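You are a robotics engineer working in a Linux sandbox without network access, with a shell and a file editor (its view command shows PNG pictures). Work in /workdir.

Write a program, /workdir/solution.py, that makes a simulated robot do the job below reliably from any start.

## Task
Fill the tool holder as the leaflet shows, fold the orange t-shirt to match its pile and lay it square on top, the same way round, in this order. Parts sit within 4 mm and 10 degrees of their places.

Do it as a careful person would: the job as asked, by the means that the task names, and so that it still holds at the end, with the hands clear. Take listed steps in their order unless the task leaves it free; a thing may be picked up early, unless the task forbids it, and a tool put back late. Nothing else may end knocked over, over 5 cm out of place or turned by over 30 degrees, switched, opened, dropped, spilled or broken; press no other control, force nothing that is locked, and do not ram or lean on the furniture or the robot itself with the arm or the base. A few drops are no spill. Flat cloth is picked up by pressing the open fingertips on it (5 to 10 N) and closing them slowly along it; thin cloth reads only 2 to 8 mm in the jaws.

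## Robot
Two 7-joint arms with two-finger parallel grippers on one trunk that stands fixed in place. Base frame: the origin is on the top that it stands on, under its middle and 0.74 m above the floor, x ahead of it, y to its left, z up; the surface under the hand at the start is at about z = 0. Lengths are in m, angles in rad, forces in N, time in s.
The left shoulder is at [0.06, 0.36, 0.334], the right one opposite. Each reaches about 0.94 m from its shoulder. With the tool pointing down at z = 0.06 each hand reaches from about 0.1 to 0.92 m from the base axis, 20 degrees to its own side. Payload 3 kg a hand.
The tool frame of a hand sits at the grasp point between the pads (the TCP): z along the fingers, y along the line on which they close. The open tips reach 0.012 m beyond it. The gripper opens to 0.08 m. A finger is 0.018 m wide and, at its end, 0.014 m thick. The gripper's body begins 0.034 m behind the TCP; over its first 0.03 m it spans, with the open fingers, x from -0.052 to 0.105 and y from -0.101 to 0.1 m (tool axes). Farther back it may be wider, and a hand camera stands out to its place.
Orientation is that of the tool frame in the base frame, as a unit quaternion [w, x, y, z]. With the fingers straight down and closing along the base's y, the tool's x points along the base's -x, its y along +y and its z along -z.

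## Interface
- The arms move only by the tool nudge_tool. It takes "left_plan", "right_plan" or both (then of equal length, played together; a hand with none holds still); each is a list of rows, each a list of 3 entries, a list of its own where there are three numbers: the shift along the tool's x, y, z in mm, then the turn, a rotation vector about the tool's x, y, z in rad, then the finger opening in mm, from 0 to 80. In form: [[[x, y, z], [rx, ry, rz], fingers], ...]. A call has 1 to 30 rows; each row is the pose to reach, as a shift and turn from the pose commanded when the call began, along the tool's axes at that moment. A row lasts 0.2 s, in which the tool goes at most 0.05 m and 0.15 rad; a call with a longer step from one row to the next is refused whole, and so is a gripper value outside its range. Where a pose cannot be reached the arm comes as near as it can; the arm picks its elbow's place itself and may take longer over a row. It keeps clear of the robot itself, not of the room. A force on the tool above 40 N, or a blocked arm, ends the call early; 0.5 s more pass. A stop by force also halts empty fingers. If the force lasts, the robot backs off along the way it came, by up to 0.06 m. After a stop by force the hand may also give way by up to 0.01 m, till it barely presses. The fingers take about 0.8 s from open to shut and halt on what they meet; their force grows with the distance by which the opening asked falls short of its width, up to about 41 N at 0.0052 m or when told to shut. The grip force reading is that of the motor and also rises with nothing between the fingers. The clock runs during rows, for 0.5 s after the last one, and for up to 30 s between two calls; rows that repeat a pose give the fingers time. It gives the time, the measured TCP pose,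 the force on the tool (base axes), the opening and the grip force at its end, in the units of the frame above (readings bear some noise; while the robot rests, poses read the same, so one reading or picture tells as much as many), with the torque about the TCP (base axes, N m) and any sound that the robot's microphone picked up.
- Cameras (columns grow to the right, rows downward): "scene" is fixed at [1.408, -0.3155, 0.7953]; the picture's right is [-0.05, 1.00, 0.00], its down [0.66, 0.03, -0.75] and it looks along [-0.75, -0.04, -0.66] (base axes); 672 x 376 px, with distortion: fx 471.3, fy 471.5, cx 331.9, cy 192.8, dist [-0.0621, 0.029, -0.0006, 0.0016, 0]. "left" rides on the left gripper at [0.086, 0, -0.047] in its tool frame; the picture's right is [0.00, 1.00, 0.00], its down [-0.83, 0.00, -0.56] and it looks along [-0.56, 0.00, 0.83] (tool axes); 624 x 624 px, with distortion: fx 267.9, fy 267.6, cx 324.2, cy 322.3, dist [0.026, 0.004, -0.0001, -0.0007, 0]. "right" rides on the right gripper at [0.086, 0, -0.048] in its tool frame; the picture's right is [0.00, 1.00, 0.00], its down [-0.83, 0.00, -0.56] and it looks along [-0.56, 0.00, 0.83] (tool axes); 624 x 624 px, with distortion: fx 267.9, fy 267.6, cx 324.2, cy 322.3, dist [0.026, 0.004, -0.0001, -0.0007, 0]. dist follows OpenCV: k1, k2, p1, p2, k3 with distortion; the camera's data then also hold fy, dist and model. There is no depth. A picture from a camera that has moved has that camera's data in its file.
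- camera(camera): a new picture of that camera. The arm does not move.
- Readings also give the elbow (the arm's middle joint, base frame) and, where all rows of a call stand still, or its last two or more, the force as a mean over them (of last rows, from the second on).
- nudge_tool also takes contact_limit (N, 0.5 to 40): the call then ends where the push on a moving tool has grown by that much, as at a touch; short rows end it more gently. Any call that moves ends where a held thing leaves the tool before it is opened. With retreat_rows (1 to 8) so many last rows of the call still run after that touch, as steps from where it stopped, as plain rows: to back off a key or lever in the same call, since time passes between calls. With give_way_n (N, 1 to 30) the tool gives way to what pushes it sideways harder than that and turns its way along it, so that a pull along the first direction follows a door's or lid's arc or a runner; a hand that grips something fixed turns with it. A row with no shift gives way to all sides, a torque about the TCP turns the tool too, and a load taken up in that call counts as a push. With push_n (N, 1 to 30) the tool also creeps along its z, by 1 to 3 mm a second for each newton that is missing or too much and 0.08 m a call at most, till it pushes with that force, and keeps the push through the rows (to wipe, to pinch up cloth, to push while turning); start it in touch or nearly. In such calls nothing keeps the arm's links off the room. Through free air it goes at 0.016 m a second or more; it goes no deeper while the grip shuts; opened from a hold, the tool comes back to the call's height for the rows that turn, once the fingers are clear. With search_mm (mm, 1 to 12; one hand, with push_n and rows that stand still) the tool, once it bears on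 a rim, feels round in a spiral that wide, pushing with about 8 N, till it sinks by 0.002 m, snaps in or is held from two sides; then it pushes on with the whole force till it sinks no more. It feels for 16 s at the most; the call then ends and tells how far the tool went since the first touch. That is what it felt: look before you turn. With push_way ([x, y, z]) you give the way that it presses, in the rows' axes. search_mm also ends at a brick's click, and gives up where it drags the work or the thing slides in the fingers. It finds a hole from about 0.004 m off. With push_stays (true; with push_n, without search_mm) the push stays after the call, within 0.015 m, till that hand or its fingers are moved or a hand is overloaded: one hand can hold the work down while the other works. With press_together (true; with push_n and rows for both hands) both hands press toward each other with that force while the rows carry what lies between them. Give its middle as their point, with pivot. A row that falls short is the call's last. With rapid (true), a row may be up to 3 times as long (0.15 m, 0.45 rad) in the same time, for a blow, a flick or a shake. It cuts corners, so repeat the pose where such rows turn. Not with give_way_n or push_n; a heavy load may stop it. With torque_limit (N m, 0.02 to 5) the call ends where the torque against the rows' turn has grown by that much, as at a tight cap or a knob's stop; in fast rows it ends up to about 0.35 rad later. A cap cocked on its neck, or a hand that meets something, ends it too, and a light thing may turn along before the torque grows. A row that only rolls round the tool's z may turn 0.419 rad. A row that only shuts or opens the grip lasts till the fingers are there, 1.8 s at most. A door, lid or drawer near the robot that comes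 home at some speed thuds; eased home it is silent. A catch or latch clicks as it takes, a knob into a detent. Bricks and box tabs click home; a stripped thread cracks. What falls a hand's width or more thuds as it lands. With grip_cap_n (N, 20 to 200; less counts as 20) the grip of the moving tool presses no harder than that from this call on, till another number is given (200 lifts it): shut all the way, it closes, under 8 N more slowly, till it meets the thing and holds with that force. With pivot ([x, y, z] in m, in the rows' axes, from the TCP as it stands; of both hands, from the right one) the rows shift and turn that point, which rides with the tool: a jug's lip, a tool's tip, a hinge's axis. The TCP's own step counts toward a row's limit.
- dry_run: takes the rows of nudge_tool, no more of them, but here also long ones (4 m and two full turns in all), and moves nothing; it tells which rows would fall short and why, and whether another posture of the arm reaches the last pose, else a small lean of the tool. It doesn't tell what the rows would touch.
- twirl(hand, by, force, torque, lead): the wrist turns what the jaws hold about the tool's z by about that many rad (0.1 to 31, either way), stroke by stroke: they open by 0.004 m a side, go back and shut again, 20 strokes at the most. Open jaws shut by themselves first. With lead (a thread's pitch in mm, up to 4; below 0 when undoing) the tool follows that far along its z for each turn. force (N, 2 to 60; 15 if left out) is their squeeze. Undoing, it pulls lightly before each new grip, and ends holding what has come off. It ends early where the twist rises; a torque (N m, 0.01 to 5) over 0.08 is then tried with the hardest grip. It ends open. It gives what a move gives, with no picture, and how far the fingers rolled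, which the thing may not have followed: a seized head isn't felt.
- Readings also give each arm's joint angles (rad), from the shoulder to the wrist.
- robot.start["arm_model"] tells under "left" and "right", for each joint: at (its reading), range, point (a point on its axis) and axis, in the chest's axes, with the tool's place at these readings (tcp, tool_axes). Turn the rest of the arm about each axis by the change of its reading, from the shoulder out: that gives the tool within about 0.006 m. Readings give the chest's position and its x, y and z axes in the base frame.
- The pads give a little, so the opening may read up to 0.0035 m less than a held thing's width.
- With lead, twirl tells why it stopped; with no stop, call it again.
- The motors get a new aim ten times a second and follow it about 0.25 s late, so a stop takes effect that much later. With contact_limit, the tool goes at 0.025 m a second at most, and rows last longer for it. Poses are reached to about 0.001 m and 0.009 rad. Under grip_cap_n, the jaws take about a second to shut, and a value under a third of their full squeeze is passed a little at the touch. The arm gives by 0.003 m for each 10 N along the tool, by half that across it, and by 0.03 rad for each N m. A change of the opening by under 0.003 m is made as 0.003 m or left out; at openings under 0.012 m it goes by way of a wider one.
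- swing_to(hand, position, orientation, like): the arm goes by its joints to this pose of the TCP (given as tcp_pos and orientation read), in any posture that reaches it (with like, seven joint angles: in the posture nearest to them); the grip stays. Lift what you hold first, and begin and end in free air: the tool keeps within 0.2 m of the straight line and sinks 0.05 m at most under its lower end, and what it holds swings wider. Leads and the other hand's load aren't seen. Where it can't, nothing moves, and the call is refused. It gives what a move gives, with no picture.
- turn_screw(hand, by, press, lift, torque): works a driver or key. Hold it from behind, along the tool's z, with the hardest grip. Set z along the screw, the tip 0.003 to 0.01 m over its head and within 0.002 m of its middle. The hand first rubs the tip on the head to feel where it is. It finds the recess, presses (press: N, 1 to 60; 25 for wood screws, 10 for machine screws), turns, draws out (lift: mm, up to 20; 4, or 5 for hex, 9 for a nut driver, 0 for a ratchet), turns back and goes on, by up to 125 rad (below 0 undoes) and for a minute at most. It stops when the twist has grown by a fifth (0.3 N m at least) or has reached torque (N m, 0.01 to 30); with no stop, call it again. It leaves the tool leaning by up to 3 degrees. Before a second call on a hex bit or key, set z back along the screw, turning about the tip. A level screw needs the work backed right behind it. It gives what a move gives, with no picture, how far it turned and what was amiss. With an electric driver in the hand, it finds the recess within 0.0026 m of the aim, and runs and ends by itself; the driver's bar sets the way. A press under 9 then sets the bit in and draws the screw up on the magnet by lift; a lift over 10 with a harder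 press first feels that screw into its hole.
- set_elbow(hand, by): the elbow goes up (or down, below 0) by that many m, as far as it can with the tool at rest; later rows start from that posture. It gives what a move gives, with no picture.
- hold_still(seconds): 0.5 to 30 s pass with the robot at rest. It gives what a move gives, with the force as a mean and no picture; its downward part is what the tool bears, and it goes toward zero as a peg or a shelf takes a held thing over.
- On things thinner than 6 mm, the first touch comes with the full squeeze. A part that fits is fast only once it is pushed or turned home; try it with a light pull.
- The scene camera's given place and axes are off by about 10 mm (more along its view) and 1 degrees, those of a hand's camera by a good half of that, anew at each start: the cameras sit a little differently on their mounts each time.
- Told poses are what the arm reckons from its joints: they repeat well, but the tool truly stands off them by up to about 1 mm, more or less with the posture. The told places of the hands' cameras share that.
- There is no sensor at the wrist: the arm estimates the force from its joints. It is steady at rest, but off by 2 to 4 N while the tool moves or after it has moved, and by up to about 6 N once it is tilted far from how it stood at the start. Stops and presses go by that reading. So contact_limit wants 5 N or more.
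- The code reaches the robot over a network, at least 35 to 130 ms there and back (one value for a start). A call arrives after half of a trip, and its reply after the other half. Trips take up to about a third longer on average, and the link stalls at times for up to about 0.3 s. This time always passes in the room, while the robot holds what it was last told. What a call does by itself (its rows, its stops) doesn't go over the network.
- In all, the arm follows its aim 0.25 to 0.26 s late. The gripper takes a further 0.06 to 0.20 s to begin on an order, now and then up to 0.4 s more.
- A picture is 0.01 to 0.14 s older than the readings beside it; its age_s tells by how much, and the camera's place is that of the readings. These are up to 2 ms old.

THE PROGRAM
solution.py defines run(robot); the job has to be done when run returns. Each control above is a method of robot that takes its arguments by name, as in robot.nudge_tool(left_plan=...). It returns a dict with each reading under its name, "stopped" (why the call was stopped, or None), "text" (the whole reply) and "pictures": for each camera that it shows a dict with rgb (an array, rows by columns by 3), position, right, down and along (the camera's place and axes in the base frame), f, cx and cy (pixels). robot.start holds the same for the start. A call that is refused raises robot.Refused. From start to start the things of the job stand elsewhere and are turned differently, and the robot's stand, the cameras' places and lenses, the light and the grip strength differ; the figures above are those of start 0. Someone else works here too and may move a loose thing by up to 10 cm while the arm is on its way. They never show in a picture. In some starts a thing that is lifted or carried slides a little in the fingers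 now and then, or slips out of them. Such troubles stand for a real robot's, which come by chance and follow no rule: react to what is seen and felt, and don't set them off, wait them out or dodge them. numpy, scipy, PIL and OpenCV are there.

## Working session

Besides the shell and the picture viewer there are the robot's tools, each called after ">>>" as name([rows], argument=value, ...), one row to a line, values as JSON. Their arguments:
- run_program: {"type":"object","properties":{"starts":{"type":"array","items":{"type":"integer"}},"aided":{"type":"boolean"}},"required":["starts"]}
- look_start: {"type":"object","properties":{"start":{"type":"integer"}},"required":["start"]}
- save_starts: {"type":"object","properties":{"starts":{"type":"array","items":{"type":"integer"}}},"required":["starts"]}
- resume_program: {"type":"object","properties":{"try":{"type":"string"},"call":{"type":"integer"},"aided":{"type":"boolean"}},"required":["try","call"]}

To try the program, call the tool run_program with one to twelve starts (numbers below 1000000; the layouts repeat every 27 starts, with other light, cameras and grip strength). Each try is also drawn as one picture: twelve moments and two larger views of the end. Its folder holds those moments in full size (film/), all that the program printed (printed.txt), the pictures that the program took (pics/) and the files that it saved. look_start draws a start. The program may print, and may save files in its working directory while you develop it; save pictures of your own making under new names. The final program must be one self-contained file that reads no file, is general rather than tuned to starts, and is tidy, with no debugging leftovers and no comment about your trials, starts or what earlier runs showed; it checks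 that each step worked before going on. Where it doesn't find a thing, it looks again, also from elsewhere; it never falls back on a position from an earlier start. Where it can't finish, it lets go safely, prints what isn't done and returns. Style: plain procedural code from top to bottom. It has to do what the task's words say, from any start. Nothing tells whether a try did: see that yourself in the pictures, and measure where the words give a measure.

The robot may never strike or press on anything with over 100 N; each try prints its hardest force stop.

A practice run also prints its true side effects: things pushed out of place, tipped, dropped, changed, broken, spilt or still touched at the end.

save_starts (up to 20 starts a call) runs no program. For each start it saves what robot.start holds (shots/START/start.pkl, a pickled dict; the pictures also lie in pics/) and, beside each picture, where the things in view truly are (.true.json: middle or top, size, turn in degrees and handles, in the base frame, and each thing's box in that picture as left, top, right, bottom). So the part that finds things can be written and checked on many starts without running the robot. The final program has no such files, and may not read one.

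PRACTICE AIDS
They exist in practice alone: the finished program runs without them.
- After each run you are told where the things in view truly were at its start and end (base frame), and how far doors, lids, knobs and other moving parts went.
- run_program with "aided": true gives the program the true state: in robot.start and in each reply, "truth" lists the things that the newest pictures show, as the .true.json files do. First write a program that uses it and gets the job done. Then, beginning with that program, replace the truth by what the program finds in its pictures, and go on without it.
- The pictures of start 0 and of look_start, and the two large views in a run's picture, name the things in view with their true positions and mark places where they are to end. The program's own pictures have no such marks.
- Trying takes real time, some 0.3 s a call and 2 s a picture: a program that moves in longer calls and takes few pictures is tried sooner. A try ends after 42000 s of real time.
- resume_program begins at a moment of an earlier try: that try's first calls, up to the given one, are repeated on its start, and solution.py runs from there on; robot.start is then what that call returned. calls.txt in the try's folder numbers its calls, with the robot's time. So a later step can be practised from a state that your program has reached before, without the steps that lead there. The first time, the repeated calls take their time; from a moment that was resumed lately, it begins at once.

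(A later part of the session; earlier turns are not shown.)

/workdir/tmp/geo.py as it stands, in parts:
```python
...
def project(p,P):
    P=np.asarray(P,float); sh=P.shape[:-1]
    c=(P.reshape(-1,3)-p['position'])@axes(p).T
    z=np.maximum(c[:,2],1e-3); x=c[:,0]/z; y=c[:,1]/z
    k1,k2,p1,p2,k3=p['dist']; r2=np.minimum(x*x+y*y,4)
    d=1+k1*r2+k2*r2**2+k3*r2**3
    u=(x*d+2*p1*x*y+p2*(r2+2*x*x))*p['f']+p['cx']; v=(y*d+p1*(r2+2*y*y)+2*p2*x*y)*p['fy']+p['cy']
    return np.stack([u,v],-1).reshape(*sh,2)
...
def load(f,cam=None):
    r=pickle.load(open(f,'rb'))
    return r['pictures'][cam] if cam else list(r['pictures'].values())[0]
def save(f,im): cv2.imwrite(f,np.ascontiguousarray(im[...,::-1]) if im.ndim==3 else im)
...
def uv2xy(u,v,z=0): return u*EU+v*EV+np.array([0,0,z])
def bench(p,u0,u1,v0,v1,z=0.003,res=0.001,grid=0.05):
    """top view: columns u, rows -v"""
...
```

View /workdir/tmp/o.png

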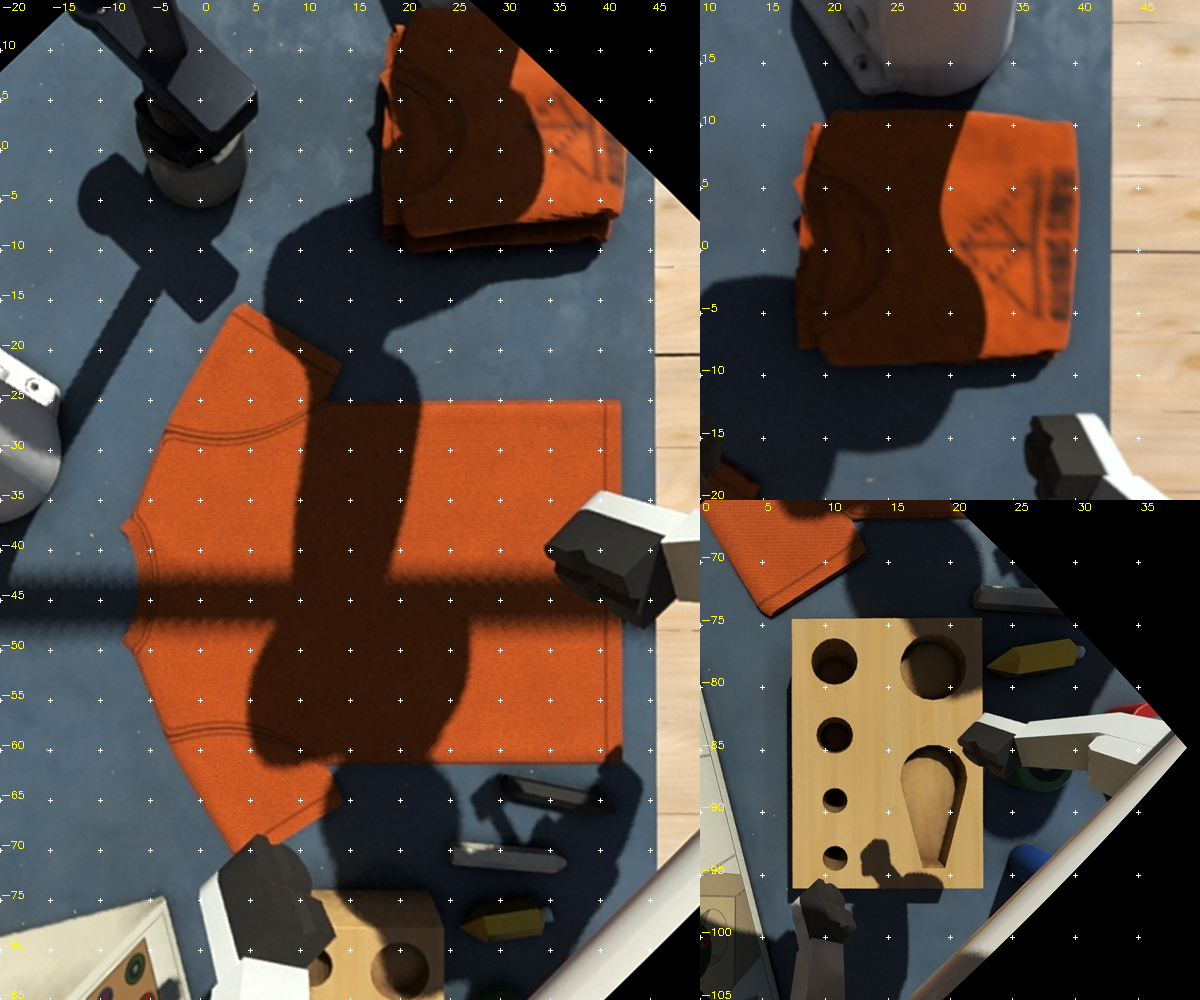

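```bash
cd /workdir; cat > tmp/lib0.py <<'E'
import numpy as np, cv2, pickle
from scipy.spatial.transform import Rotation as Rot

S = {'grip': {'left': 80., 'right': 80.}, 'n': 0}
EU = np.array([1, 1, 0]) / 2 ** .5
EV = np.array([-1, 1, 0]) / 2 ** .5
UP = np.array([0, 0, 1.])

def B(u, v, z=0.):
    return u * EU + v * EV + z * UP

def note(r):
    S['r'] = r
    return r

def pose(hand):
    r = S['r']
    w, x, y, z = r[hand + '_orientation']
    return np.array(r[hand + '_tcp_pos'], float), Rot.from_quat([x, y, z, w]).as_matrix()

def rot(axis, deg):
    a = np.asarray(axis, float)
    return Rot.from_rotvec(a / np.linalg.norm(a) * np.radians(deg)).as_matrix()

def down(yaw, pitch=0.0):
    """yaw deg: direction in which the camera looks (0 = +x); pitch>0 swings the fingers forward."""
    return rot(UP, yaw) @ rot([0, 1, 0], -pitch) @ np.diag([-1., 1, -1])

def swing(robot, hand, p, R, like=None):
    x, y, z, w = Rot.from_matrix(R).as_quat()
    kw = {} if like is None else {'like': [float(v) for v in like]}
    return note(robot.swing_to(hand=hand, position=[float(v) for v in p], orientation=[float(w), float(x), float(y), float(z)], **kw))

def rows(hand, path):
    p0, R0 = pose(hand)
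    return [[(R0.T @ (p - p0) * 1000).tolist(), Rot.from_matrix(R0.T @ R).as_rotvec().tolist(), float(w)] for p, R, w in path]

def play(robot, paths, **opts):
    n = len(next(iter(paths.values())))
    for i in range(0, n, 30):
        r = note(robot.nudge_tool(**{h + '_plan': rows(h, p[i:i + 30]) for h, p in paths.items()}, **opts))
        for h, p in paths.items():
            S['grip'][h] = p[i:i + 30][-1][2]
        if r['stopped']:
            print('  stopped:', r['stopped'])
            break
    else:
        for h, p in paths.items():
            e = np.linalg.norm(pose(h)[0] - p[-1][0]); a = Rot.from_matrix(pose(h)[1].T @ p[-1][1]).magnitude()
            if (e > 0.004 or a > 0.04) and 'push_n' not in opts:
                print('  short', h, round(e, 4), round(a, 3), [l for l in r['text'].split('\n') if 'short' in l], r[h + '_joint angles'])
    return r

def route(ways, step=0.03, turn=0.11):
    """ways: {hand: [(p, R or None, width or None), ...]}, equally long."""
    last = {h: (*pose(h), S['grip'][h]) for h in ways}
    paths = {h: [] for h in ways}
    for k in range(len(next(iter(ways.values())))):
        goal, n = {}, 1
        for h in ways:
            g = list(ways[h][k]) + [None] * (3 - len(ways[h][k]))
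            goal[h] = [last[h][i] if g[i] is None else g[i] for i in range(3)]
            n = max(n, np.ceil(np.linalg.norm(goal[h][0] - last[h][0]) / step), np.ceil(Rot.from_matrix(last[h][1].T @ goal[h][1]).magnitude() / turn))
        for h in ways:
            (p0, R0, w0), (p1, R1, w1) = last[h], goal[h]
            rv = Rot.from_matrix(R0.T @ R1).as_rotvec()
            for t in np.arange(1, n + 1) / n:
                paths[h].append((p0 + t * (p1 - p0), R0 @ Rot.from_rotvec(t * rv).as_matrix(), w1))
            last[h] = goal[h]
    return paths

def go(robot, ways, step=0.03, turn=0.11, **opts):
    return play(robot, route(ways, step, turn), **opts)

def snap(robot, cam, name):
    r = note(robot.camera(camera=cam))
    pickle.dump(r, open('%02d_%s_%s.pkl' % (S['n'], name, cam), 'wb')); S['n'] += 1
    return r['pictures'][cam]

def show(tag, hands=('left', 'right')):
    r = S['r']
    for h in hands:
        p = pose(h)[0]
        print(tag, h, 'uvz', np.round([p @ EU, p @ EV, p[2]], 4), 'F', r[h + '_contact_force'], 'w', r[h + '_width'], 'g', r[h + '_gripper_force'], 'q', r[h + '_joint angles'])

def shirt_truth():
    for t in S['r'].get('truth', []):
        if t['name'] == 'orange t-shirt':
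            f = lambda p: np.round([np.dot(p, EU), np.dot(p, EV), p[2]], 3).tolist()
            print('  truth', f(t['centre']), 'own', [f(c) for c in t['own_corners']], 'neck', f(t['neck']), {k: v for k, v in t.items() if k not in ('name', 'centre', 'own_corners', 'neck', 'corners')})
            return t

def pinch(robot, hands, force=7, rate=4):
    for h in hands:
        p, R = pose(h)
        go(robot, {h: [(p - UP * 0.03,)]}, step=0.003, contact_limit=5)
        show('touch', [h])
        p, R = pose(h)
        w = S['grip'][h]
        ws = [w] * 4 + list(np.arange(w - rate, 3, -rate)) + [0] * 4
        play(robot, {h: [(p, R, x) for x in ws]}, push_n=force, push_way=(R.T @ -UP).tolist())
        show('pinch', [h])
E
cat > tmp/view.py <<'E'
import sys,glob,os; sys.path.insert(0,'tmp')
from geo import *
run=sys.argv[1]
if run=='last': run=sorted(glob.glob('runs/*'),key=os.path.getmtime)[-1]
pat=sys.argv[2:] or ['']
fs=[f for f in sorted(glob.glob(run+'/[0-9]*.pkl')) if any(p in os.path.basename(f) for p in pat)]
ims=[]
for f in fs:
    p=load(f); n=os.path.basename(f)[:-4]
    if 'top' in n: im=bench(p,-0.15,0.5,-0.72,-0.07,z=0.008,res=0.65/480)
    elif 'pile' in n: im=bench(p,0.05,0.53,-0.26,0.22,z=0.05,res=0.001)
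    elif 'scene' in n:
        c=project(p,uv2xy(0.2,-0.33,0.05)); x0=int(np.clip(c[0]-150,0,372)); y0=int(np.clip(c[1]-150,0,76))
        im=cv2.resize(p['rgb'][y0:y0+300,x0:x0+300],(480,480),interpolation=cv2.INTER_CUBIC)
    else: im=cv2.resize(p['rgb'],(480,480),interpolation=cv2.INTER_AREA)
    im=(255*(im/255.)**0.7).astype(np.uint8)
    cv2.putText(im,n,(30,470),0,0.6,(0,255,255),2); ims.append(im)
w=4 if len(ims)>6 or len(ims)==4 else 3
w=min(w,len(ims))
while len(ims)%w: ims.append(ims[0]*0)
save('tmp/o.png',np.vstack([np.hstack(ims[i:i+w]) for i in range(0,len(ims),w)]))
print(run,len(fs))
E
cat tmp/lib0.py > solution.py; cat >> solution.py <<'E'

def run(robot):
    note(robot.start)
    shirt_truth()
    vc = -0.43
    RL = down(45); RR = down(45 - 30)
    go(robot, {'left': [(B(0.405, -0.256, 0.1), RL, 40), (B(0.405, -0.256, 0.03),)], 'right': [(B(0.05, -0.3, 0.25), RR, 40), (B(0.05, -0.3, 0.2),)]})
    go(robot, {'right': [(B(0.052, -0.172, 0.1),), (B(0.052, -0.172, 0.03),)]})
    show('above')
    snap(robot, 'left', 'above'); snap(robot, 'right', 'above')
    pinch(robot, ['left', 'right'])
    snap(robot, 'left', 'pinch'); snap(robot, 'right', 'pinch')
    go(robot, {h: [(pose(h)[0] + UP * 0.04 - EV * 0.02,)] for h in ('left', 'right')}, step=0.01)
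    show('lift')
    snap(robot, 'left', 'lift'); snap(robot, 'right', 'lift'); snap(robot, 'scene', 'lift')
    shirt_truth()
E
```

```text
(no output)
```

>>> run_program(starts=[2], aided=true)

```text
start 2: the program crashed; ended at 8 s after 4 calls; force stops 0; side effects: none; picture: runs/006_start2/film.png
truly, at the start (base frame, m): chalk reel middle [0.88, -0.347, 0.016], turned 143.0 degrees; pocket tape middle [0.802, -0.402, 0.015], turned 140.0 degrees; plumb bob middle [0.751, -0.324, 0.013], turned 132.0 degrees; white crayon middle [0.741, -0.263, 0.009], turned 135.0 degrees; black crayon middle [0.661, -0.269, 0.009], turned 133.0 degrees; chalk flask middle [0.9, -0.477, 0.051], turned 157.0 degrees; orange t-shirt middle [0.418, -0.19, 0.002], its own corners (two of the hem, then the upper outer ends) [[0.473, 0.122, 0.002], [0.73, -0.136, 0.003], [0.522, -0.474, 0.003], [0.134, -0.086, 0.003]], the middle of its top edge [0.259, -0.349, 0.002], 100% lying open; tool holder leaflet middle [0.52, -0.769, 0.133], turned 137.0 degrees
truly, at the end (base frame, m): chalk reel middle [0.88, -0.347, 0.016], turned 143.0 degrees; pocket tape middle [0.802, -0.402, 0.015], turned 140.0 degrees; plumb bob middle [0.751, -0.324, 0.013], turned 132.0 degrees; white crayon middle [0.741, -0.263, 0.009], turned 135.0 degrees; black crayon middle [0.661, -0.269, 0.009], turned 133.0 degrees; chalk flask middle [0.9, -0.477, 0.051], turned 157.0 degrees; orange t-shirt middle [0.418, -0.19, 0.002], its own corners (two of the hem, then the upper outer ends) [[0.473, 0.122, 0.002], [0.73, -0.136, 0.003], [0.522, -0.474, 0.003], [0.134, -0.086, 0.003]], the middle of its top edge [0.259, -0.349, 0.002], 100% lying open; folded orange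 t-shirt middle [0.165, 0.164, 0.031], turned 130.0 degrees; folded orange t-shirt middle [0.166, 0.167, 0.01], turned 127.0 degrees
  truth [0.161, -0.43, 0.002] own [[0.421, -0.248, 0.002], [0.42, -0.612, 0.003], [0.034, -0.704, 0.003], [0.034, -0.156, 0.003]] neck [-0.064, -0.43, 0.002] {'top_z': 0.007, 'lies_open': 1.0}
  stopped: stopped in row 16 (right hand): the arm was blocked (upper arm on something outside); the commanded pose is now the measured one
above left uvz [ 0.4049 -0.2558  0.0425] F [2.1, -0.6, 2.2] w 0.0399 g 0.0 q [0.609, 0.405, -0.042, 2.44, 0.047, 0.295, 1.309]
above right uvz [ 0.052  -0.172   0.0296] F [-0.1, -1.3, -0.1] w 0.0399 g 0.1 q [-0.354, -0.691, 2.028, 2.827, 1.604, 0.614, -0.093]
Traceback (most recent call last):
  File "solution.py", line 113, in run
    pinch(robot, ['left', 'right'])
    ~~~~~^^^^^^^^^^^^^^^^^^^^^^^^^^
  File "solution.py", line 95, in pinch
    p, R = pose(h)
           ~~~~^^^
  File "solution.py", line 18, in pose
    w, x, y, z = r[hand + '_orientation']
                 ~^^^^^^^^^^^^^^^^^^^^^^^
KeyError: 'left_orientation'
```

```bash
cd /workdir; python3 tmp/view.py last; cat $(ls -td runs/* | head -1)/printed.txt;  cat $(ls -td runs/* | head -1)/calls.txt
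```

```text
runs/006_start2 2
  truth [0.161, -0.43, 0.002] own [[0.421, -0.248, 0.002], [0.42, -0.612, 0.003], [0.034, -0.704, 0.003], [0.034, -0.156, 0.003]] neck [-0.064, -0.43, 0.002] {'top_z': 0.007, 'lies_open': 1.0}
  stopped: stopped in row 16 (right hand): the arm was blocked (upper arm on something outside); the commanded pose is now the measured one
above left uvz [ 0.4049 -0.2558  0.0425] F [2.1, -0.6, 2.2] w 0.0399 g 0.0 q [0.609, 0.405, -0.042, 2.44, 0.047, 0.295, 1.309]
above right uvz [ 0.052  -0.172   0.0296] F [-0.1, -1.3, -0.1] w 0.0399 g 0.1 q [-0.354, -0.691, 2.028, 2.827, 1.604, 0.614, -0.093]
Traceback (most recent call last):
  File "solution.py", line 113, in run
    pinch(robot, ['left', 'right'])
    ~~~~~^^^^^^^^^^^^^^^^^^^^^^^^^^
  File "solution.py", line 95, in pinch
    p, R = pose(h)
           ~~~~^^^
  File "solution.py", line 18, in pose
    w, x, y, z = r[hand + '_orientation']
                 ~^^^^^^^^^^^^^^^^^^^^^^^
KeyError: 'left_orientation'
1 5.4 s nudge_tool
2 8.1 s nudge_tool
3 8.2 s camera
4 8.3 s camera
```

View /workdir/tmp/o.png

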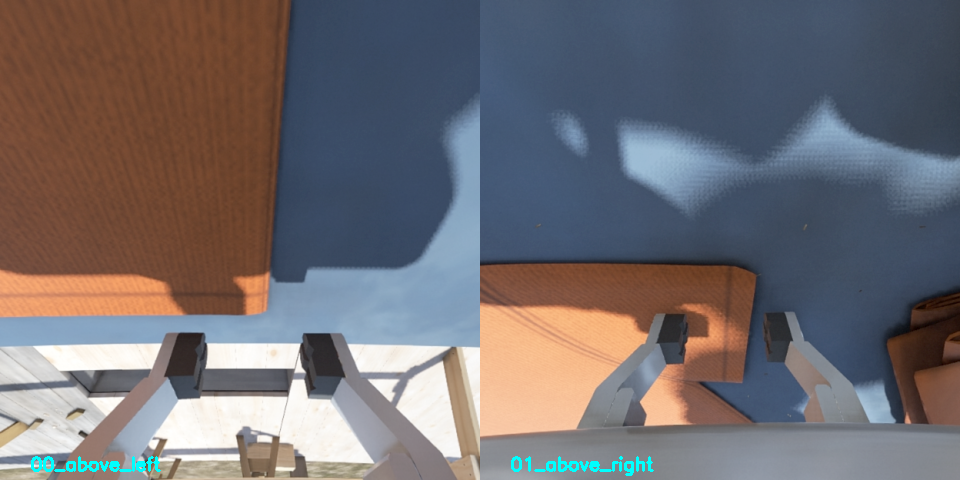

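```bash
cd /workdir; ls runs/006_start2/film; cat > tmp/a.py <<'E'
import sys,glob; sys.path.insert(0,'tmp')
from geo import *
a=bench(load('runs/004_start0/shirt.pkl'),-0.6,0.1,-0.7,0.2,z=0,res=0.0012,grid=0.1)
d=pickle.load(open('shots/4/start.pkl','rb'))
b=bench(d['pictures']['scene'],-0.6,0.6,-1.3,0.5,z=0,res=0.0024,grid=0.1)
f=sorted(glob.glob('runs/006_start2/film/*'))
c=np.vstack([cv2.resize(cv2.imread(f[i])[...,::-1],(667,375)) for i in (3,-1)])
save('tmp/o.png',np.hstack([a,b,c]))
E
python3 tmp/a.py
```

```text
00_0s.png
01_0s.png
02_0s.png
03_5s.png
04_5s.png
05_5s.png
06_5s.png
07_5s.png
08_5s.png
09_8s.png
10_8s.png
11_8s.png
```

View /workdir/tmp/o.png

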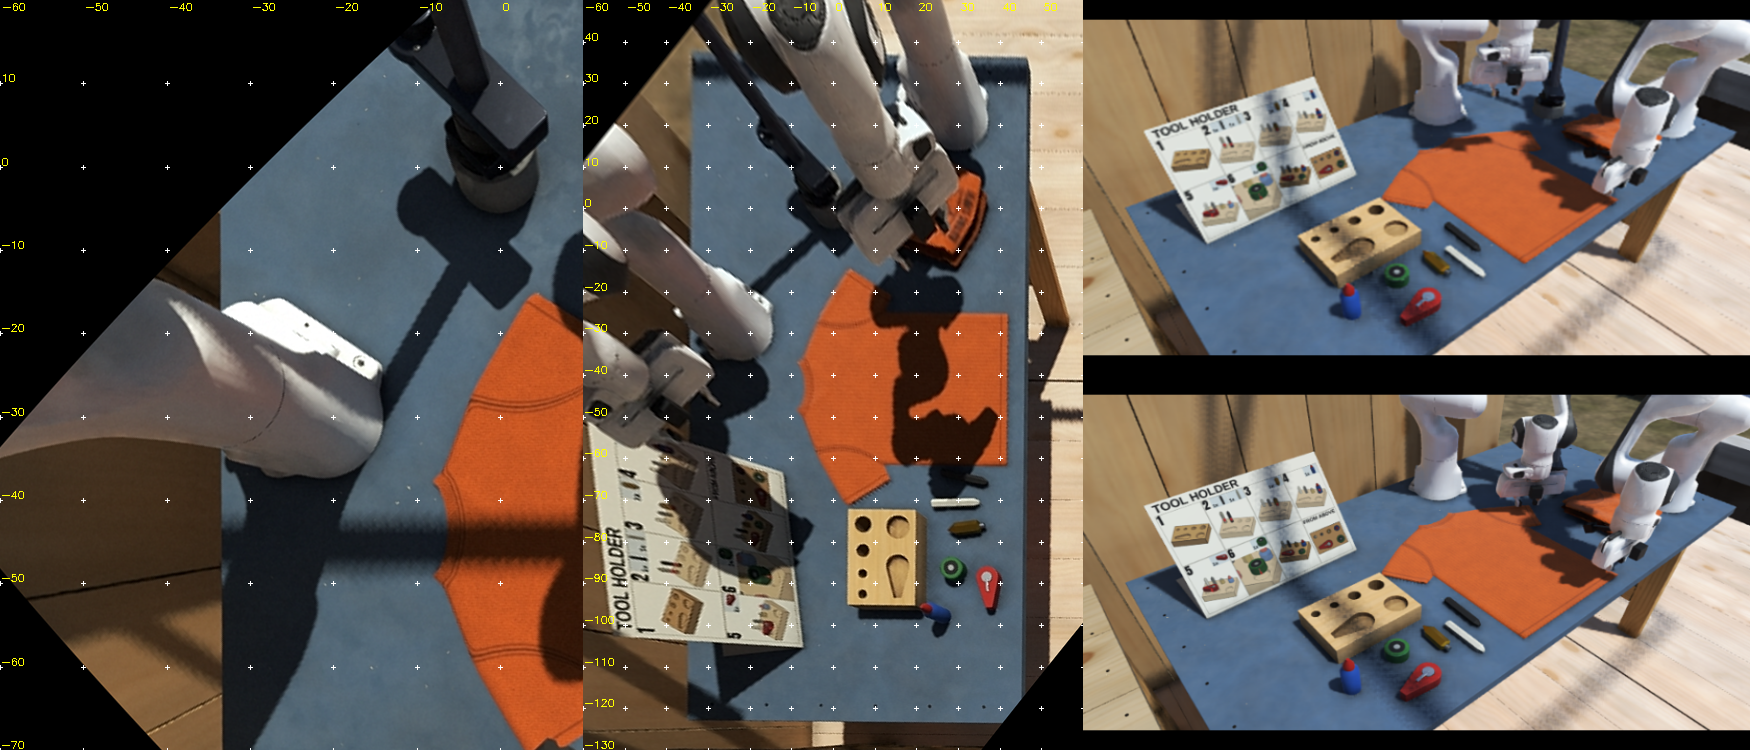

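```bash
cd /workdir; cat > tmp/kin.py <<'E'
import numpy as np, pickle
from scipy.spatial.transform import Rotation as Rot
from scipy.optimize import least_squares
import sys; sys.path.insert(0,'tmp')
from lib0 import down, rot, B, EU, EV, UP
START=pickle.load(open('/workdir/shots/0/start.pkl','rb'))
def fk(hand,q,start=START):
    m=start['arm_model'][hand]; R=np.eye(3); t=np.zeros(3); pts=[]; ax=[]
    for i in range(7):
        p=np.array(m['point'][i]); a=np.array(m['axis'][i]); a=a/np.linalg.norm(a)
        pts.append(R@p+t); ax.append(R@a)
        Ri=Rot.from_rotvec(a*(q[i]-m['at'][i])).as_matrix()
        t=t+R@(p-Ri@p); R=R@Ri
    c=np.array(start['chest position'])
    return R@np.array(m['tcp'])+t+c, R@np.array(m['tool_axes']).T, np.array(pts)+c, np.array(ax)
NOM=np.array([0,0.3,0,1.9,0,1.0,-0.785])
def ik(hand,p,R,q0=None,margin=0.1,w3=1.0):
    rng=np.array(START['arm_model'][hand]['range']); lo,hi=rng[:,0]+margin,rng[:,1]-margin
    lo[3]=0.5; hi[3]=2.83
    q=np.clip(NOM.copy() if q0 is None else np.array(q0,float),lo,hi)
    if q0 is None:
        d=p[:2]-np.array(START['arm_model'][hand]['point'][0][:2]); q[0]=np.arctan2(d[1],d[0])*START['arm_model'][hand]['axis'][0][2]
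    def f(q):
        P,RR,_,_=fk(hand,q)
        return np.r_[(P-p)*100,Rot.from_matrix(R.T@RR).as_rotvec()*30,0.05*w3*q[2],0.02*q[4]]
    s=least_squares(f,q,bounds=(lo-1e-9,hi+1e-9))
    return s.x,np.linalg.norm(s.fun[:3])/100,np.linalg.norm(s.fun[3:6])/30
def rep(name,hand,p,R,**k):
    q,e,a=ik(hand,p,R,**k); _,_,pts,_=fk(hand,q)
    f=lambda p:np.round([p@EU,p@EV,p[2]],2)
    print(f'{name:22s}',hand[0],np.round(q,2),'err %.3f %.2f'%(e,a),'elbow',f(pts[3]),'wrist',f(pts[4]))
    return q
if __name__=='__main__':
    P,R,pts,_=fk('right',[-0.354, -0.691, 2.028, 2.827, 1.604, 0.614, -0.093]); print(P@EU,P@EV,P[2],pts[3]@EU,pts[3]@EV,pts[3][2])
    for pitch in (0,-15,-30):
        print('pitch',pitch)
        rep('sleeveA','right',B(0.052,-0.172,0.012),down(45,pitch))
        rep('sleeveA mid','right',B(0.052,-0.3225,0.16),down(45,pitch))
        rep('sleeveA end','right',B(0.052,-0.473,0.02),down(45,pitch))
        rep('shoulderB','right',B(-0.05,-0.51,0.012),down(45,pitch))
        rep('shoulderA','right',B(-0.05,-0.35,0.012),down(45,pitch))
        rep('neck','right',B(-0.05,-0.43,0.012),down(45,pitch))
        rep('neck','right',B(-0.05,-0.43,0.012),down(0,pitch))
    for pitch in (0,15,30):
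        print('pitch',pitch)
        rep('hemB','left',B(0.405,-0.604,0.012),down(-45,pitch))
        rep('hemB+','left',B(0.455,-0.604,0.012),down(-45,pitch))
        rep('hemB+','right',B(0.455,-0.604,0.012),down(45,pitch))
        rep('shoulderA','left',B(-0.05,-0.35,0.012),down(-45,pitch))
        rep('shoulderB','left',B(-0.05,-0.51,0.012),down(-45,pitch))
E
python3 tmp/kin.py; sed -i 's/    r = note(robot.camera(camera=cam))/    r = robot.camera(camera=cam); S["r"]["truth"] = r.get("truth", [])/' tmp/lib0.py
```

```text
0.052006057023879254 -0.1715430283830433 0.029750998566986875 -0.24095814980828184 -0.05760566234451092 0.554304204858555
pitch 0
sleeveA                r [ 1.26  0.35  0.24  2.83  1.25 -0.09 -0.55] err 0.000 0.00 elbow [-0.06 -0.2   0.6 ] wrist [-0.02 -0.13  0.22]
sleeveA mid            r [ 1.93 -1.63 -1.42  2.83 -1.37  1.73  0.84] err 0.036 0.09 elbow [-0.27 -0.62  0.33] wrist [ 0.05 -0.39  0.38]
sleeveA end            r [ 0.45  0.31 -0.03  2.83  0.96  0.01 -1.32] err 0.000 0.00 elbow [-0.05 -0.36  0.61] wrist [ 0.03 -0.39  0.23]
shoulderB              r [-0.51  0.35  0.04  2.8  -1.73  0.01  0.47] err 0.000 0.00 elbow [-0.16 -0.47  0.6 ] wrist [-0.13 -0.55  0.22]
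shoulderA              r [ 0.68  0.35 -0.02  2.83  2.76  0.03 -2.89] err 0.003 0.01 elbow [-0.03 -0.32  0.6 ] wrist [ 0.04 -0.33  0.22]
neck                   r [ 0.52  0.34 -0.09  2.83  2.28  0.04 -2.63] err 0.000 0.00 elbow [-0.04 -0.35  0.6 ] wrist [ 0.03 -0.39  0.22]
neck                   r [ 0.52  0.34 -0.09  2.83  2.28  0.04 -1.84] err 0.000 0.00 elbow [-0.04 -0.35  0.6 ] wrist [ 0.03 -0.39  0.22]
pitch -15
sleeveA                r [1.24 0.28 0.02 2.83 0.4  0.29 0.07] err 0.000 0.00 elbow [-0.06 -0.22  0.62] wrist [ 0.02 -0.18  0.23]
sleeveA mid            r [ 1.92 -1.51 -1.42  2.83 -1.21  1.73  0.84] err 0.000 0.00 elbow [-0.27 -0.62  0.37] wrist [ 0.05 -0.39  0.38]
sleeveA end            r [ 0.25  0.27 -0.06  2.77 -0.4   0.34 -0.2 ] err 0.000 0.00 elbow [-0.07 -0.38  0.62] wrist [ 0.02 -0.46  0.24]
shoulderB              r [-0.95  0.35  0.64  2.83 -1.26  0.46  0.15] err 0.000 0.00 elbow [-0.19 -0.47  0.61] wrist [-0.08 -0.52  0.23]
shoulderA              r [-1.02  0.92  0.98  2.83 -1.57  0.99  0.75] err 0.051 0.08 elbow [-0.21 -0.58  0.49] wrist [-0.   -0.42  0.2 ]
neck                   r [-1.34  0.85  1.06  2.83 -1.57  0.99  0.46] err 0.029 0.05 elbow [-0.29 -0.56  0.51] wrist [-0.04 -0.49  0.21]
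neck                   r [ 1.8   1.09 -1.12  2.83  1.57  1.16 -0.87] err 0.023 0.04 elbow [ 0.01 -0.08  0.45] wrist [ 0.02 -0.4   0.21]
pitch -30
sleeveA                r [1.13 0.34 0.03 2.67 0.3  0.64 0.1 ] err 0.000 0.00 elbow [-0.04 -0.23  0.6 ] wrist [ 0.08 -0.18  0.23]
sleeveA mid            r [ 0.71 -0.21  0.    2.78 -0.04  1.1  -0.05] err 0.000 0.00 elbow [-0.2  -0.3   0.66] wrist [ 0.08 -0.32  0.38]
sleeveA end            r [ 0.31  0.34 -0.03  2.62 -0.37  0.69 -0.16] err 0.000 0.00 elbow [-0.05 -0.38  0.6 ] wrist [ 0.08 -0.46  0.24]
shoulderB              r [ 0.03  0.29 -0.06  2.78 -0.72  0.56 -0.11] err 0.000 0.00 elbow [-0.09 -0.42  0.61] wrist [-0.02 -0.5   0.23]
shoulderA              r [-1.31  1.47  1.14  2.83 -1.57  1.75  0.75] err 0.012 0.03 elbow [-0.31 -0.61  0.33] wrist [ 0.01 -0.41  0.22]
neck                   r [-1.18  0.71  1.09  2.83 -1.3   1.07  0.44] err 0.000 0.00 elbow [-0.24 -0.54  0.55] wrist [-0.02 -0.47  0.23]
neck                   r [ 1.34  0.56 -0.95  2.83  0.94  0.8  -0.6 ] err 0.000 0.00 elbow [ 0.   -0.24  0.58] wrist [ 0.01 -0.42  0.23]
pitch 0
hemB                   l [ 0.65  1.46  0.    0.5  -0.    1.15 -0.13] err 0.018 0.04 elbow [ 0.34 -0.11  0.29] wrist [ 0.39 -0.49  0.22]
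hemB+                  l [ 0.59  1.46  0.    0.5  -0.    1.13 -0.19] err 0.024 0.05 elbow [ 0.36 -0.11  0.29] wrist [ 0.43 -0.48  0.22]
hemB+                  r [ 0.35  1.03 -0.    1.31 -0.    0.8  -0.43] err 0.000 0.00 elbow [ 0.07 -0.43  0.43] wrist [ 0.38 -0.57  0.22]
shoulderA              l [1.34 0.82 0.   1.72 0.   0.6  0.55] err 0.000 0.00 elbow [ 0.15 -0.03  0.49] wrist [-0.   -0.28  0.22]
shoulderB              l [ 1.23  1.46  0.    0.5  -0.    1.18  0.45] err 0.002 0.00 elbow [ 0.16 -0.08  0.29] wrist [-0.01 -0.43  0.22]
pitch 15
hemB                   l [ 0.64  1.27  0.01  0.93  0.04  0.68 -0.17] err 0.000 0.00 elbow [ 0.34 -0.11  0.35] wrist [ 0.39 -0.47  0.19]
hemB+                  l [ 0.58  1.33  0.01  0.82  0.06  0.74 -0.24] err 0.000 0.00 elbow [ 0.36 -0.11  0.33] wrist [ 0.43 -0.47  0.19]
hemB+                  r [ 0.31  0.95  0.05  1.55  0.18  0.41 -0.61] err 0.000 0.00 elbow [ 0.06 -0.43  0.45] wrist [ 0.33 -0.55  0.19]
shoulderA              l [ 1.43  0.79 -0.1   1.88 -0.28  0.27  0.85] err 0.000 0.00 elbow [ 0.13 -0.02  0.5 ] wrist [ 0.02 -0.24  0.2 ]
shoulderB              l [ 1.27  1.17 -0.03  1.11 -0.15  0.63  0.58] err 0.000 0.00 elbow [ 0.15 -0.08  0.38] wrist [-0.   -0.39  0.19]
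pitch 30
hemB                   l [ 0.62  1.19  0.05  1.21  0.13  0.23 -0.28] err 0.000 0.00 elbow [ 0.35 -0.11  0.38] wrist [ 0.38 -0.43  0.15]
hemB+                  l [ 0.55  1.22  0.07  1.14  0.19  0.27 -0.39] err 0.000 0.00 elbow [ 0.37 -0.11  0.36] wrist [ 0.42 -0.43  0.15]
hemB+                  r [ 0.14  0.96  0.28  1.66  0.45  0.08 -0.98] err 0.000 0.00 elbow [ 0.04 -0.46  0.45] wrist [ 0.31 -0.53  0.17]
shoulderA              l [ 1.86  0.9  -0.49  1.98  0.04 -0.05  0.78] err 0.000 0.00 elbow [0.06 0.04 0.47] wrist [ 0.01 -0.19  0.16]
shoulderB              l [ 1.33  1.12 -0.14  1.3  -0.44  0.28  0.92] err 0.000 0.00 elbow [ 0.14 -0.07  0.4 ] wrist [ 0.02 -0.36  0.16]
```

```bash
cd /workdir; cat tmp/lib0.py > solution.py; cat >> solution.py <<'E'

def run(robot):
    note(robot.start)
    vc = -0.43
    RL = down(45); RR = down(45, -25)
    go(robot, {'left': [(B(0.405, -0.256, 0.1), RL, 40), (B(0.405, -0.256, 0.03),)]})
    go(robot, {'right': [(B(0.2, -0.45, 0.2), RR, 40), (B(0.1, -0.25, 0.08),), (B(0.052, -0.172, 0.05),), (B(0.052, -0.172, 0.03),)]})
    show('above')
    pinch(robot, ['left', 'right'])
    snap(robot, 'left', 'pinch'); snap(robot, 'right', 'pinch')
    go(robot, {h: [(pose(h)[0] + UP * 0.04 - EV * 0.01,)] for h in ('left', 'right')}, step=0.01)
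    show('lift')
    snap(robot, 'left', 'lift'); snap(robot, 'right', 'lift'); snap(robot, 'scene', 'lift')
    shirt_truth()
E
cat > tmp/last.sh <<'E'
cd /workdir; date; python3 tmp/view.py last "$@"; d=$(ls -td runs/* | head -1); tail -1 $d/calls.txt
E
```

```text
(no output)
```

>>> run_program(starts=[2], aided=true)

```text
start 2: the program ran to its end; ended at 33 s after 12 calls; force stops 0; side effects: crew tee is still touched; picture: runs/007_start2/film.png
truly, at the start (base frame, m): chalk reel middle [0.88, -0.347, 0.016], turned 143.0 degrees; pocket tape middle [0.802, -0.402, 0.015], turned 140.0 degrees; plumb bob middle [0.751, -0.324, 0.013], turned 132.0 degrees; white crayon middle [0.741, -0.263, 0.009], turned 135.0 degrees; black crayon middle [0.661, -0.269, 0.009], turned 133.0 degrees; chalk flask middle [0.9, -0.477, 0.051], turned 157.0 degrees; orange t-shirt middle [0.418, -0.19, 0.002], its own corners (two of the hem, then the upper outer ends) [[0.473, 0.122, 0.002], [0.73, -0.136, 0.003], [0.522, -0.474, 0.003], [0.134, -0.086, 0.003]], the middle of its top edge [0.259, -0.349, 0.002], 100% lying open; tool holder leaflet middle [0.52, -0.769, 0.133], turned 137.0 degrees
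truly, at the end (base frame, m): chalk reel middle [0.88, -0.347, 0.016], turned 143.0 degrees; pocket tape middle [0.802, -0.402, 0.015], turned 140.0 degrees; plumb bob middle [0.751, -0.324, 0.013], turned 132.0 degrees; white crayon middle [0.741, -0.263, 0.009], turned 135.0 degrees; black crayon middle [0.661, -0.269, 0.009], turned 133.0 degrees; chalk flask middle [0.9, -0.477, 0.051], turned 157.0 degrees; orange t-shirt middle [0.407, -0.176, 0.006], its own corners (two of the hem, then the upper outer ends) [[0.484, 0.107, 0.047], [0.717, -0.12, 0.002], [0.514, -0.456, 0.002], [0.149, -0.103, 0.042]], the middle of its top edge [0.251, -0.332, 0.002], 99% lying open; folded orange t-shirt middle [0.165, 0.164, 0.031], turned 130.0 degrees; folded orange t-shirt middle [0.166, 0.167, 0.01], turned 127.0 degrees
above left uvz [ 0.4045 -0.2559  0.0303] F [0.1, 0.2, 0.5] w 0.0399 g 0.1 q [0.606, 0.44, -0.037, 2.429, 0.054, 0.271, 1.304]
above right uvz [ 0.051  -0.1722  0.0302] F [-0.7, -1.4, 0.2] w 0.0399 g 0.0 q [0.464, 0.298, 0.614, 2.758, -0.082, 0.557, 0.386]
  stopped: stopped in row 8 (left hand): the force on the tool changed by as much as was asked; the commanded pose now lies on the row's line, as far along as the tool got
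touch left uvz [ 0.4049 -0.2561  0.0147] F [0.9, -2.5, 1.5] w 0.0401 g 0.1 q [0.6, 0.485, -0.031, 2.417, 0.061, 0.234, 1.299]
pinch left uvz [ 0.4051 -0.2566  0.0145] F [-0.1, 1.0, 5.4] w 0.0036 g 6.0 q [0.602, 0.487, -0.031, 2.414, 0.063, 0.239, 1.299]
  stopped: stopped in row 7 (right hand): the force on the tool changed by as much as was asked; the commanded pose now lies on the row's line, as far along as the tool got
touch right uvz [ 0.0514 -0.1723  0.0168] F [0.0, -1.3, 2.2] w 0.0399 g 0.0 q [0.499, 0.353, 0.564, 2.745, -0.136, 0.52, 0.421]
pinch right uvz [ 0.0521 -0.1723  0.0169] F [-0.7, -1.9, 3.1] w 0.0041 g 7.3 q [0.497, 0.353, 0.564, 2.742, -0.134, 0.525, 0.419]
lift left uvz [ 0.4051 -0.2671  0.055 ] F [0.0, 0.1, 0.4] w 0.0032 g 5.3 q [0.62, 0.387, -0.047, 2.41, 0.052, 0.342, 1.311]
lift right uvz [ 0.0508 -0.1829  0.0559] F [-0.4, -2.3, -1.4] w 0.0039 g 7.0 q [0.396, 0.176, 0.691, 2.787, 0.035, 0.634, 0.284]
  truth [0.163, -0.412, 0.006] own [[0.418, -0.267, 0.047], [0.422, -0.592, 0.002], [0.041, -0.686, 0.002], [0.033, -0.178, 0.042]] neck [-0.057, -0.412, 0.002] {'top_z': 0.058, 'lies_open': 0.99}
```

```bash
sh /workdir/tmp/last.sh
```

```text
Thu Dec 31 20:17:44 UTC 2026
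runs/007_start2 5
12 33.0 s camera
```

View /workdir/tmp/o.png

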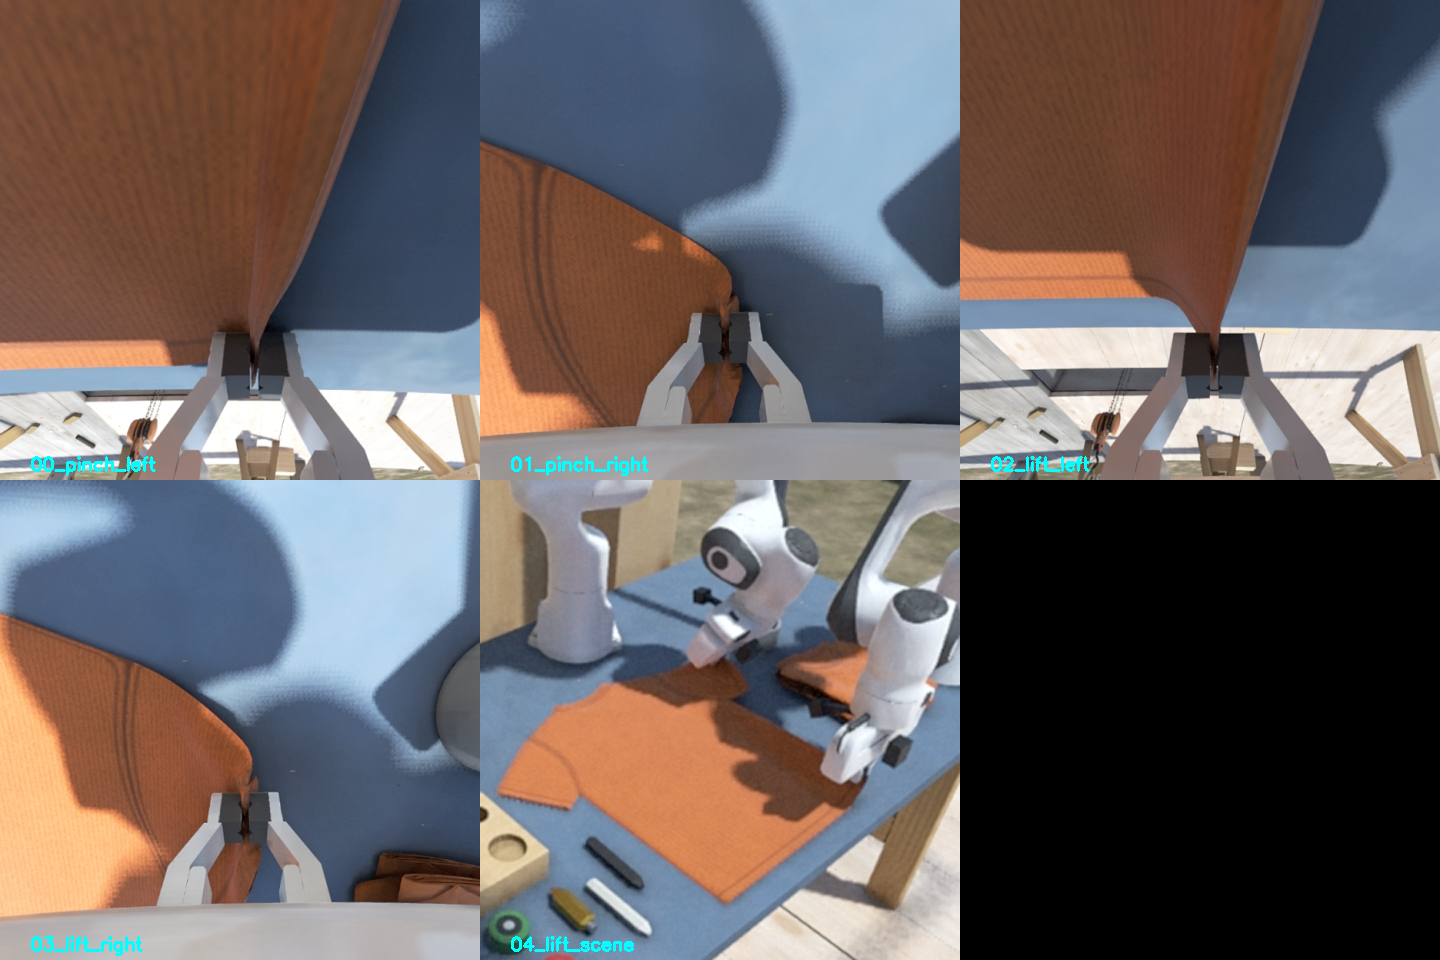

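```bash
cd /workdir; cat runs/007_start2/calls.txt; cat tmp/lib0.py > solution.py; cat >> solution.py <<'E'

def run(robot):
    note(robot.start)
    S['grip'] = {'left': 0, 'right': 0}
    vf = -0.412 + 0.1075
    paths = {}
    for h, d in (('left', 0.048), ('right', 0.132)):
        p, R = pose(h)
        u = p @ EU
        a0 = np.arctan2(p[2] - 0.014, p @ EV - vf)
        paths[h] = [(B(u, vf + d * np.cos(a), 0.024 + 0.75 * d * np.sin(a)), R, 0) for a in np.linspace(a0, np.pi, 14)[1:]]
    play(robot, {h: p[:6] for h, p in paths.items()})
    show('mid'); snap(robot, 'scene', 'mid'); shirt_truth()
    play(robot, {h: p[6:] for h, p in paths.items()})
    show('end'); snap(robot, 'scene', 'end'); snap(robot, 'left', 'end');  shirt_truth()
    play(robot, {h: [(pose(h)[0] + UP * z - EV * y, pose(h)[1], w) for z, y, w in ((0, 0, 15), (0, 0.003, 30), (0.003, 0.008, 40), (0.01, 0.012, 40), (0.03, 0.015, 40), (0.06, 0.015, 40))] for h in paths})
    go(robot, {'left': [(B(0.38, -0.3, 0.3), down(-45, -10))], 'right': [(B(0.15, -0.48, 0.3), down(0, -34))]}, step=0.045, turn=0.14)
    snap(robot, 'scene', 'done'); snap(robot, 'left', 'top'); snap(robot, 'right', 'top'); shirt_truth()
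E
```

```text
1 3.0 s nudge_tool
2 8.6 s nudge_tool
3 10.8 s nudge_tool
4 19.6 s nudge_tool
5 21.5 s nudge_tool
6 30.9 s nudge_tool
7 31.0 s camera
8 31.1 s camera
9 32.7 s nudge_tool
10 32.8 s camera
11 32.9 s camera
12 33.0 s camera
```

>>> resume_program(try="runs/007_start2", call=9, aided=true)

```text
start 2: the program ran to its end; ended at 47 s after 10 calls; force stops 0; side effects: none; picture: runs/008_start2/film.png
truly, at the start (base frame, m): chalk reel middle [0.88, -0.347, 0.016], turned 143.0 degrees; pocket tape middle [0.802, -0.402, 0.015], turned 140.0 degrees; plumb bob middle [0.751, -0.324, 0.013], turned 132.0 degrees; white crayon middle [0.741, -0.263, 0.009], turned 135.0 degrees; black crayon middle [0.661, -0.269, 0.009], turned 133.0 degrees; chalk flask middle [0.9, -0.477, 0.051], turned 157.0 degrees; orange t-shirt middle [0.418, -0.19, 0.002], its own corners (two of the hem, then the upper outer ends) [[0.473, 0.122, 0.002], [0.73, -0.136, 0.003], [0.522, -0.474, 0.003], [0.134, -0.086, 0.003]], the middle of its top edge [0.259, -0.349, 0.002], 100% lying open; tool holder leaflet middle [0.52, -0.769, 0.133], turned 137.0 degrees
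truly, at the end (base frame, m): chalk reel middle [0.88, -0.347, 0.016], turned 143.0 degrees; pocket tape middle [0.802, -0.402, 0.015], turned 140.0 degrees; plumb bob middle [0.751, -0.324, 0.013], turned 132.0 degrees; white crayon middle [0.741, -0.263, 0.009], turned 135.0 degrees; black crayon middle [0.661, -0.269, 0.009], turned 133.0 degrees; chalk flask middle [0.9, -0.477, 0.051], turned 157.0 degrees; orange t-shirt middle [0.431, -0.198, 0.004], its own corners (two of the hem, then the upper outer ends) [[0.554, 0.036, 0.011], [0.717, -0.119, 0.002], [0.514, -0.456, 0.002], [0.347, -0.276, 0.025]], the middle of its top edge [0.251, -0.332, 0.002], 78% lying open; folded orange t-shirt middle [0.165, 0.164, 0.031], turned 130.0 degrees; folded orange t-shirt middle [0.166, 0.167, 0.01], turned 127.0 degrees
mid left uvz [ 0.4046 -0.3193  0.0573] F [-0.6, -0.1, -1.5] w 0.0032 g 5.3 q [0.637, 0.473, -0.045, 2.234, 0.049, 0.435, 1.337]
mid right uvz [ 0.0507 -0.312   0.1228] F [-1.9, -1.4, -1.2] w 0.0039 g 7.1 q [0.208, -0.185, 0.564, 2.855, 0.108, 0.885, -0.131]
  truth [0.163, -0.426, 0.013] own [[0.418, -0.319, 0.05], [0.423, -0.591, 0.002], [0.041, -0.686, 0.002], [0.033, -0.307, 0.109]] neck [-0.057, -0.412, 0.002] {'top_z': 0.125, 'lies_open': 0.84}
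end left uvz [ 0.4054 -0.3533  0.0246] F [0.4, 1.2, 1.5] w 0.0032 g 5.4 q [0.641, 0.616, -0.04, 2.089, 0.056, 0.435, 1.344]
end right uvz [ 0.0511 -0.4366  0.0246] F [-0.1, -0.5, 0.7] w 0.0039 g 6.8 q [-0.003, 0.284, 0.3, 2.717, -0.51, 0.607, 0.003]
  truth [0.164, -0.444, 0.005] own [[0.419, -0.352, 0.017], [0.422, -0.592, 0.002], [0.041, -0.686, 0.002], [0.033, -0.432, 0.011]] neck [-0.057, -0.412, 0.002] {'top_z': 0.034, 'lies_open': 0.77}
  truth [0.165, -0.445, 0.004] own [[0.417, -0.366, 0.011], [0.423, -0.591, 0.002], [0.041, -0.686, 0.002], [0.05, -0.441, 0.025]] neck [-0.057, -0.412, 0.002] {'top_z': 0.025, 'lies_open': 0.78}
```

```bash
sh /workdir/tmp/last.sh
```

```text
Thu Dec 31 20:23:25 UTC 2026
runs/008_start2 6
19 46.7 s camera
```

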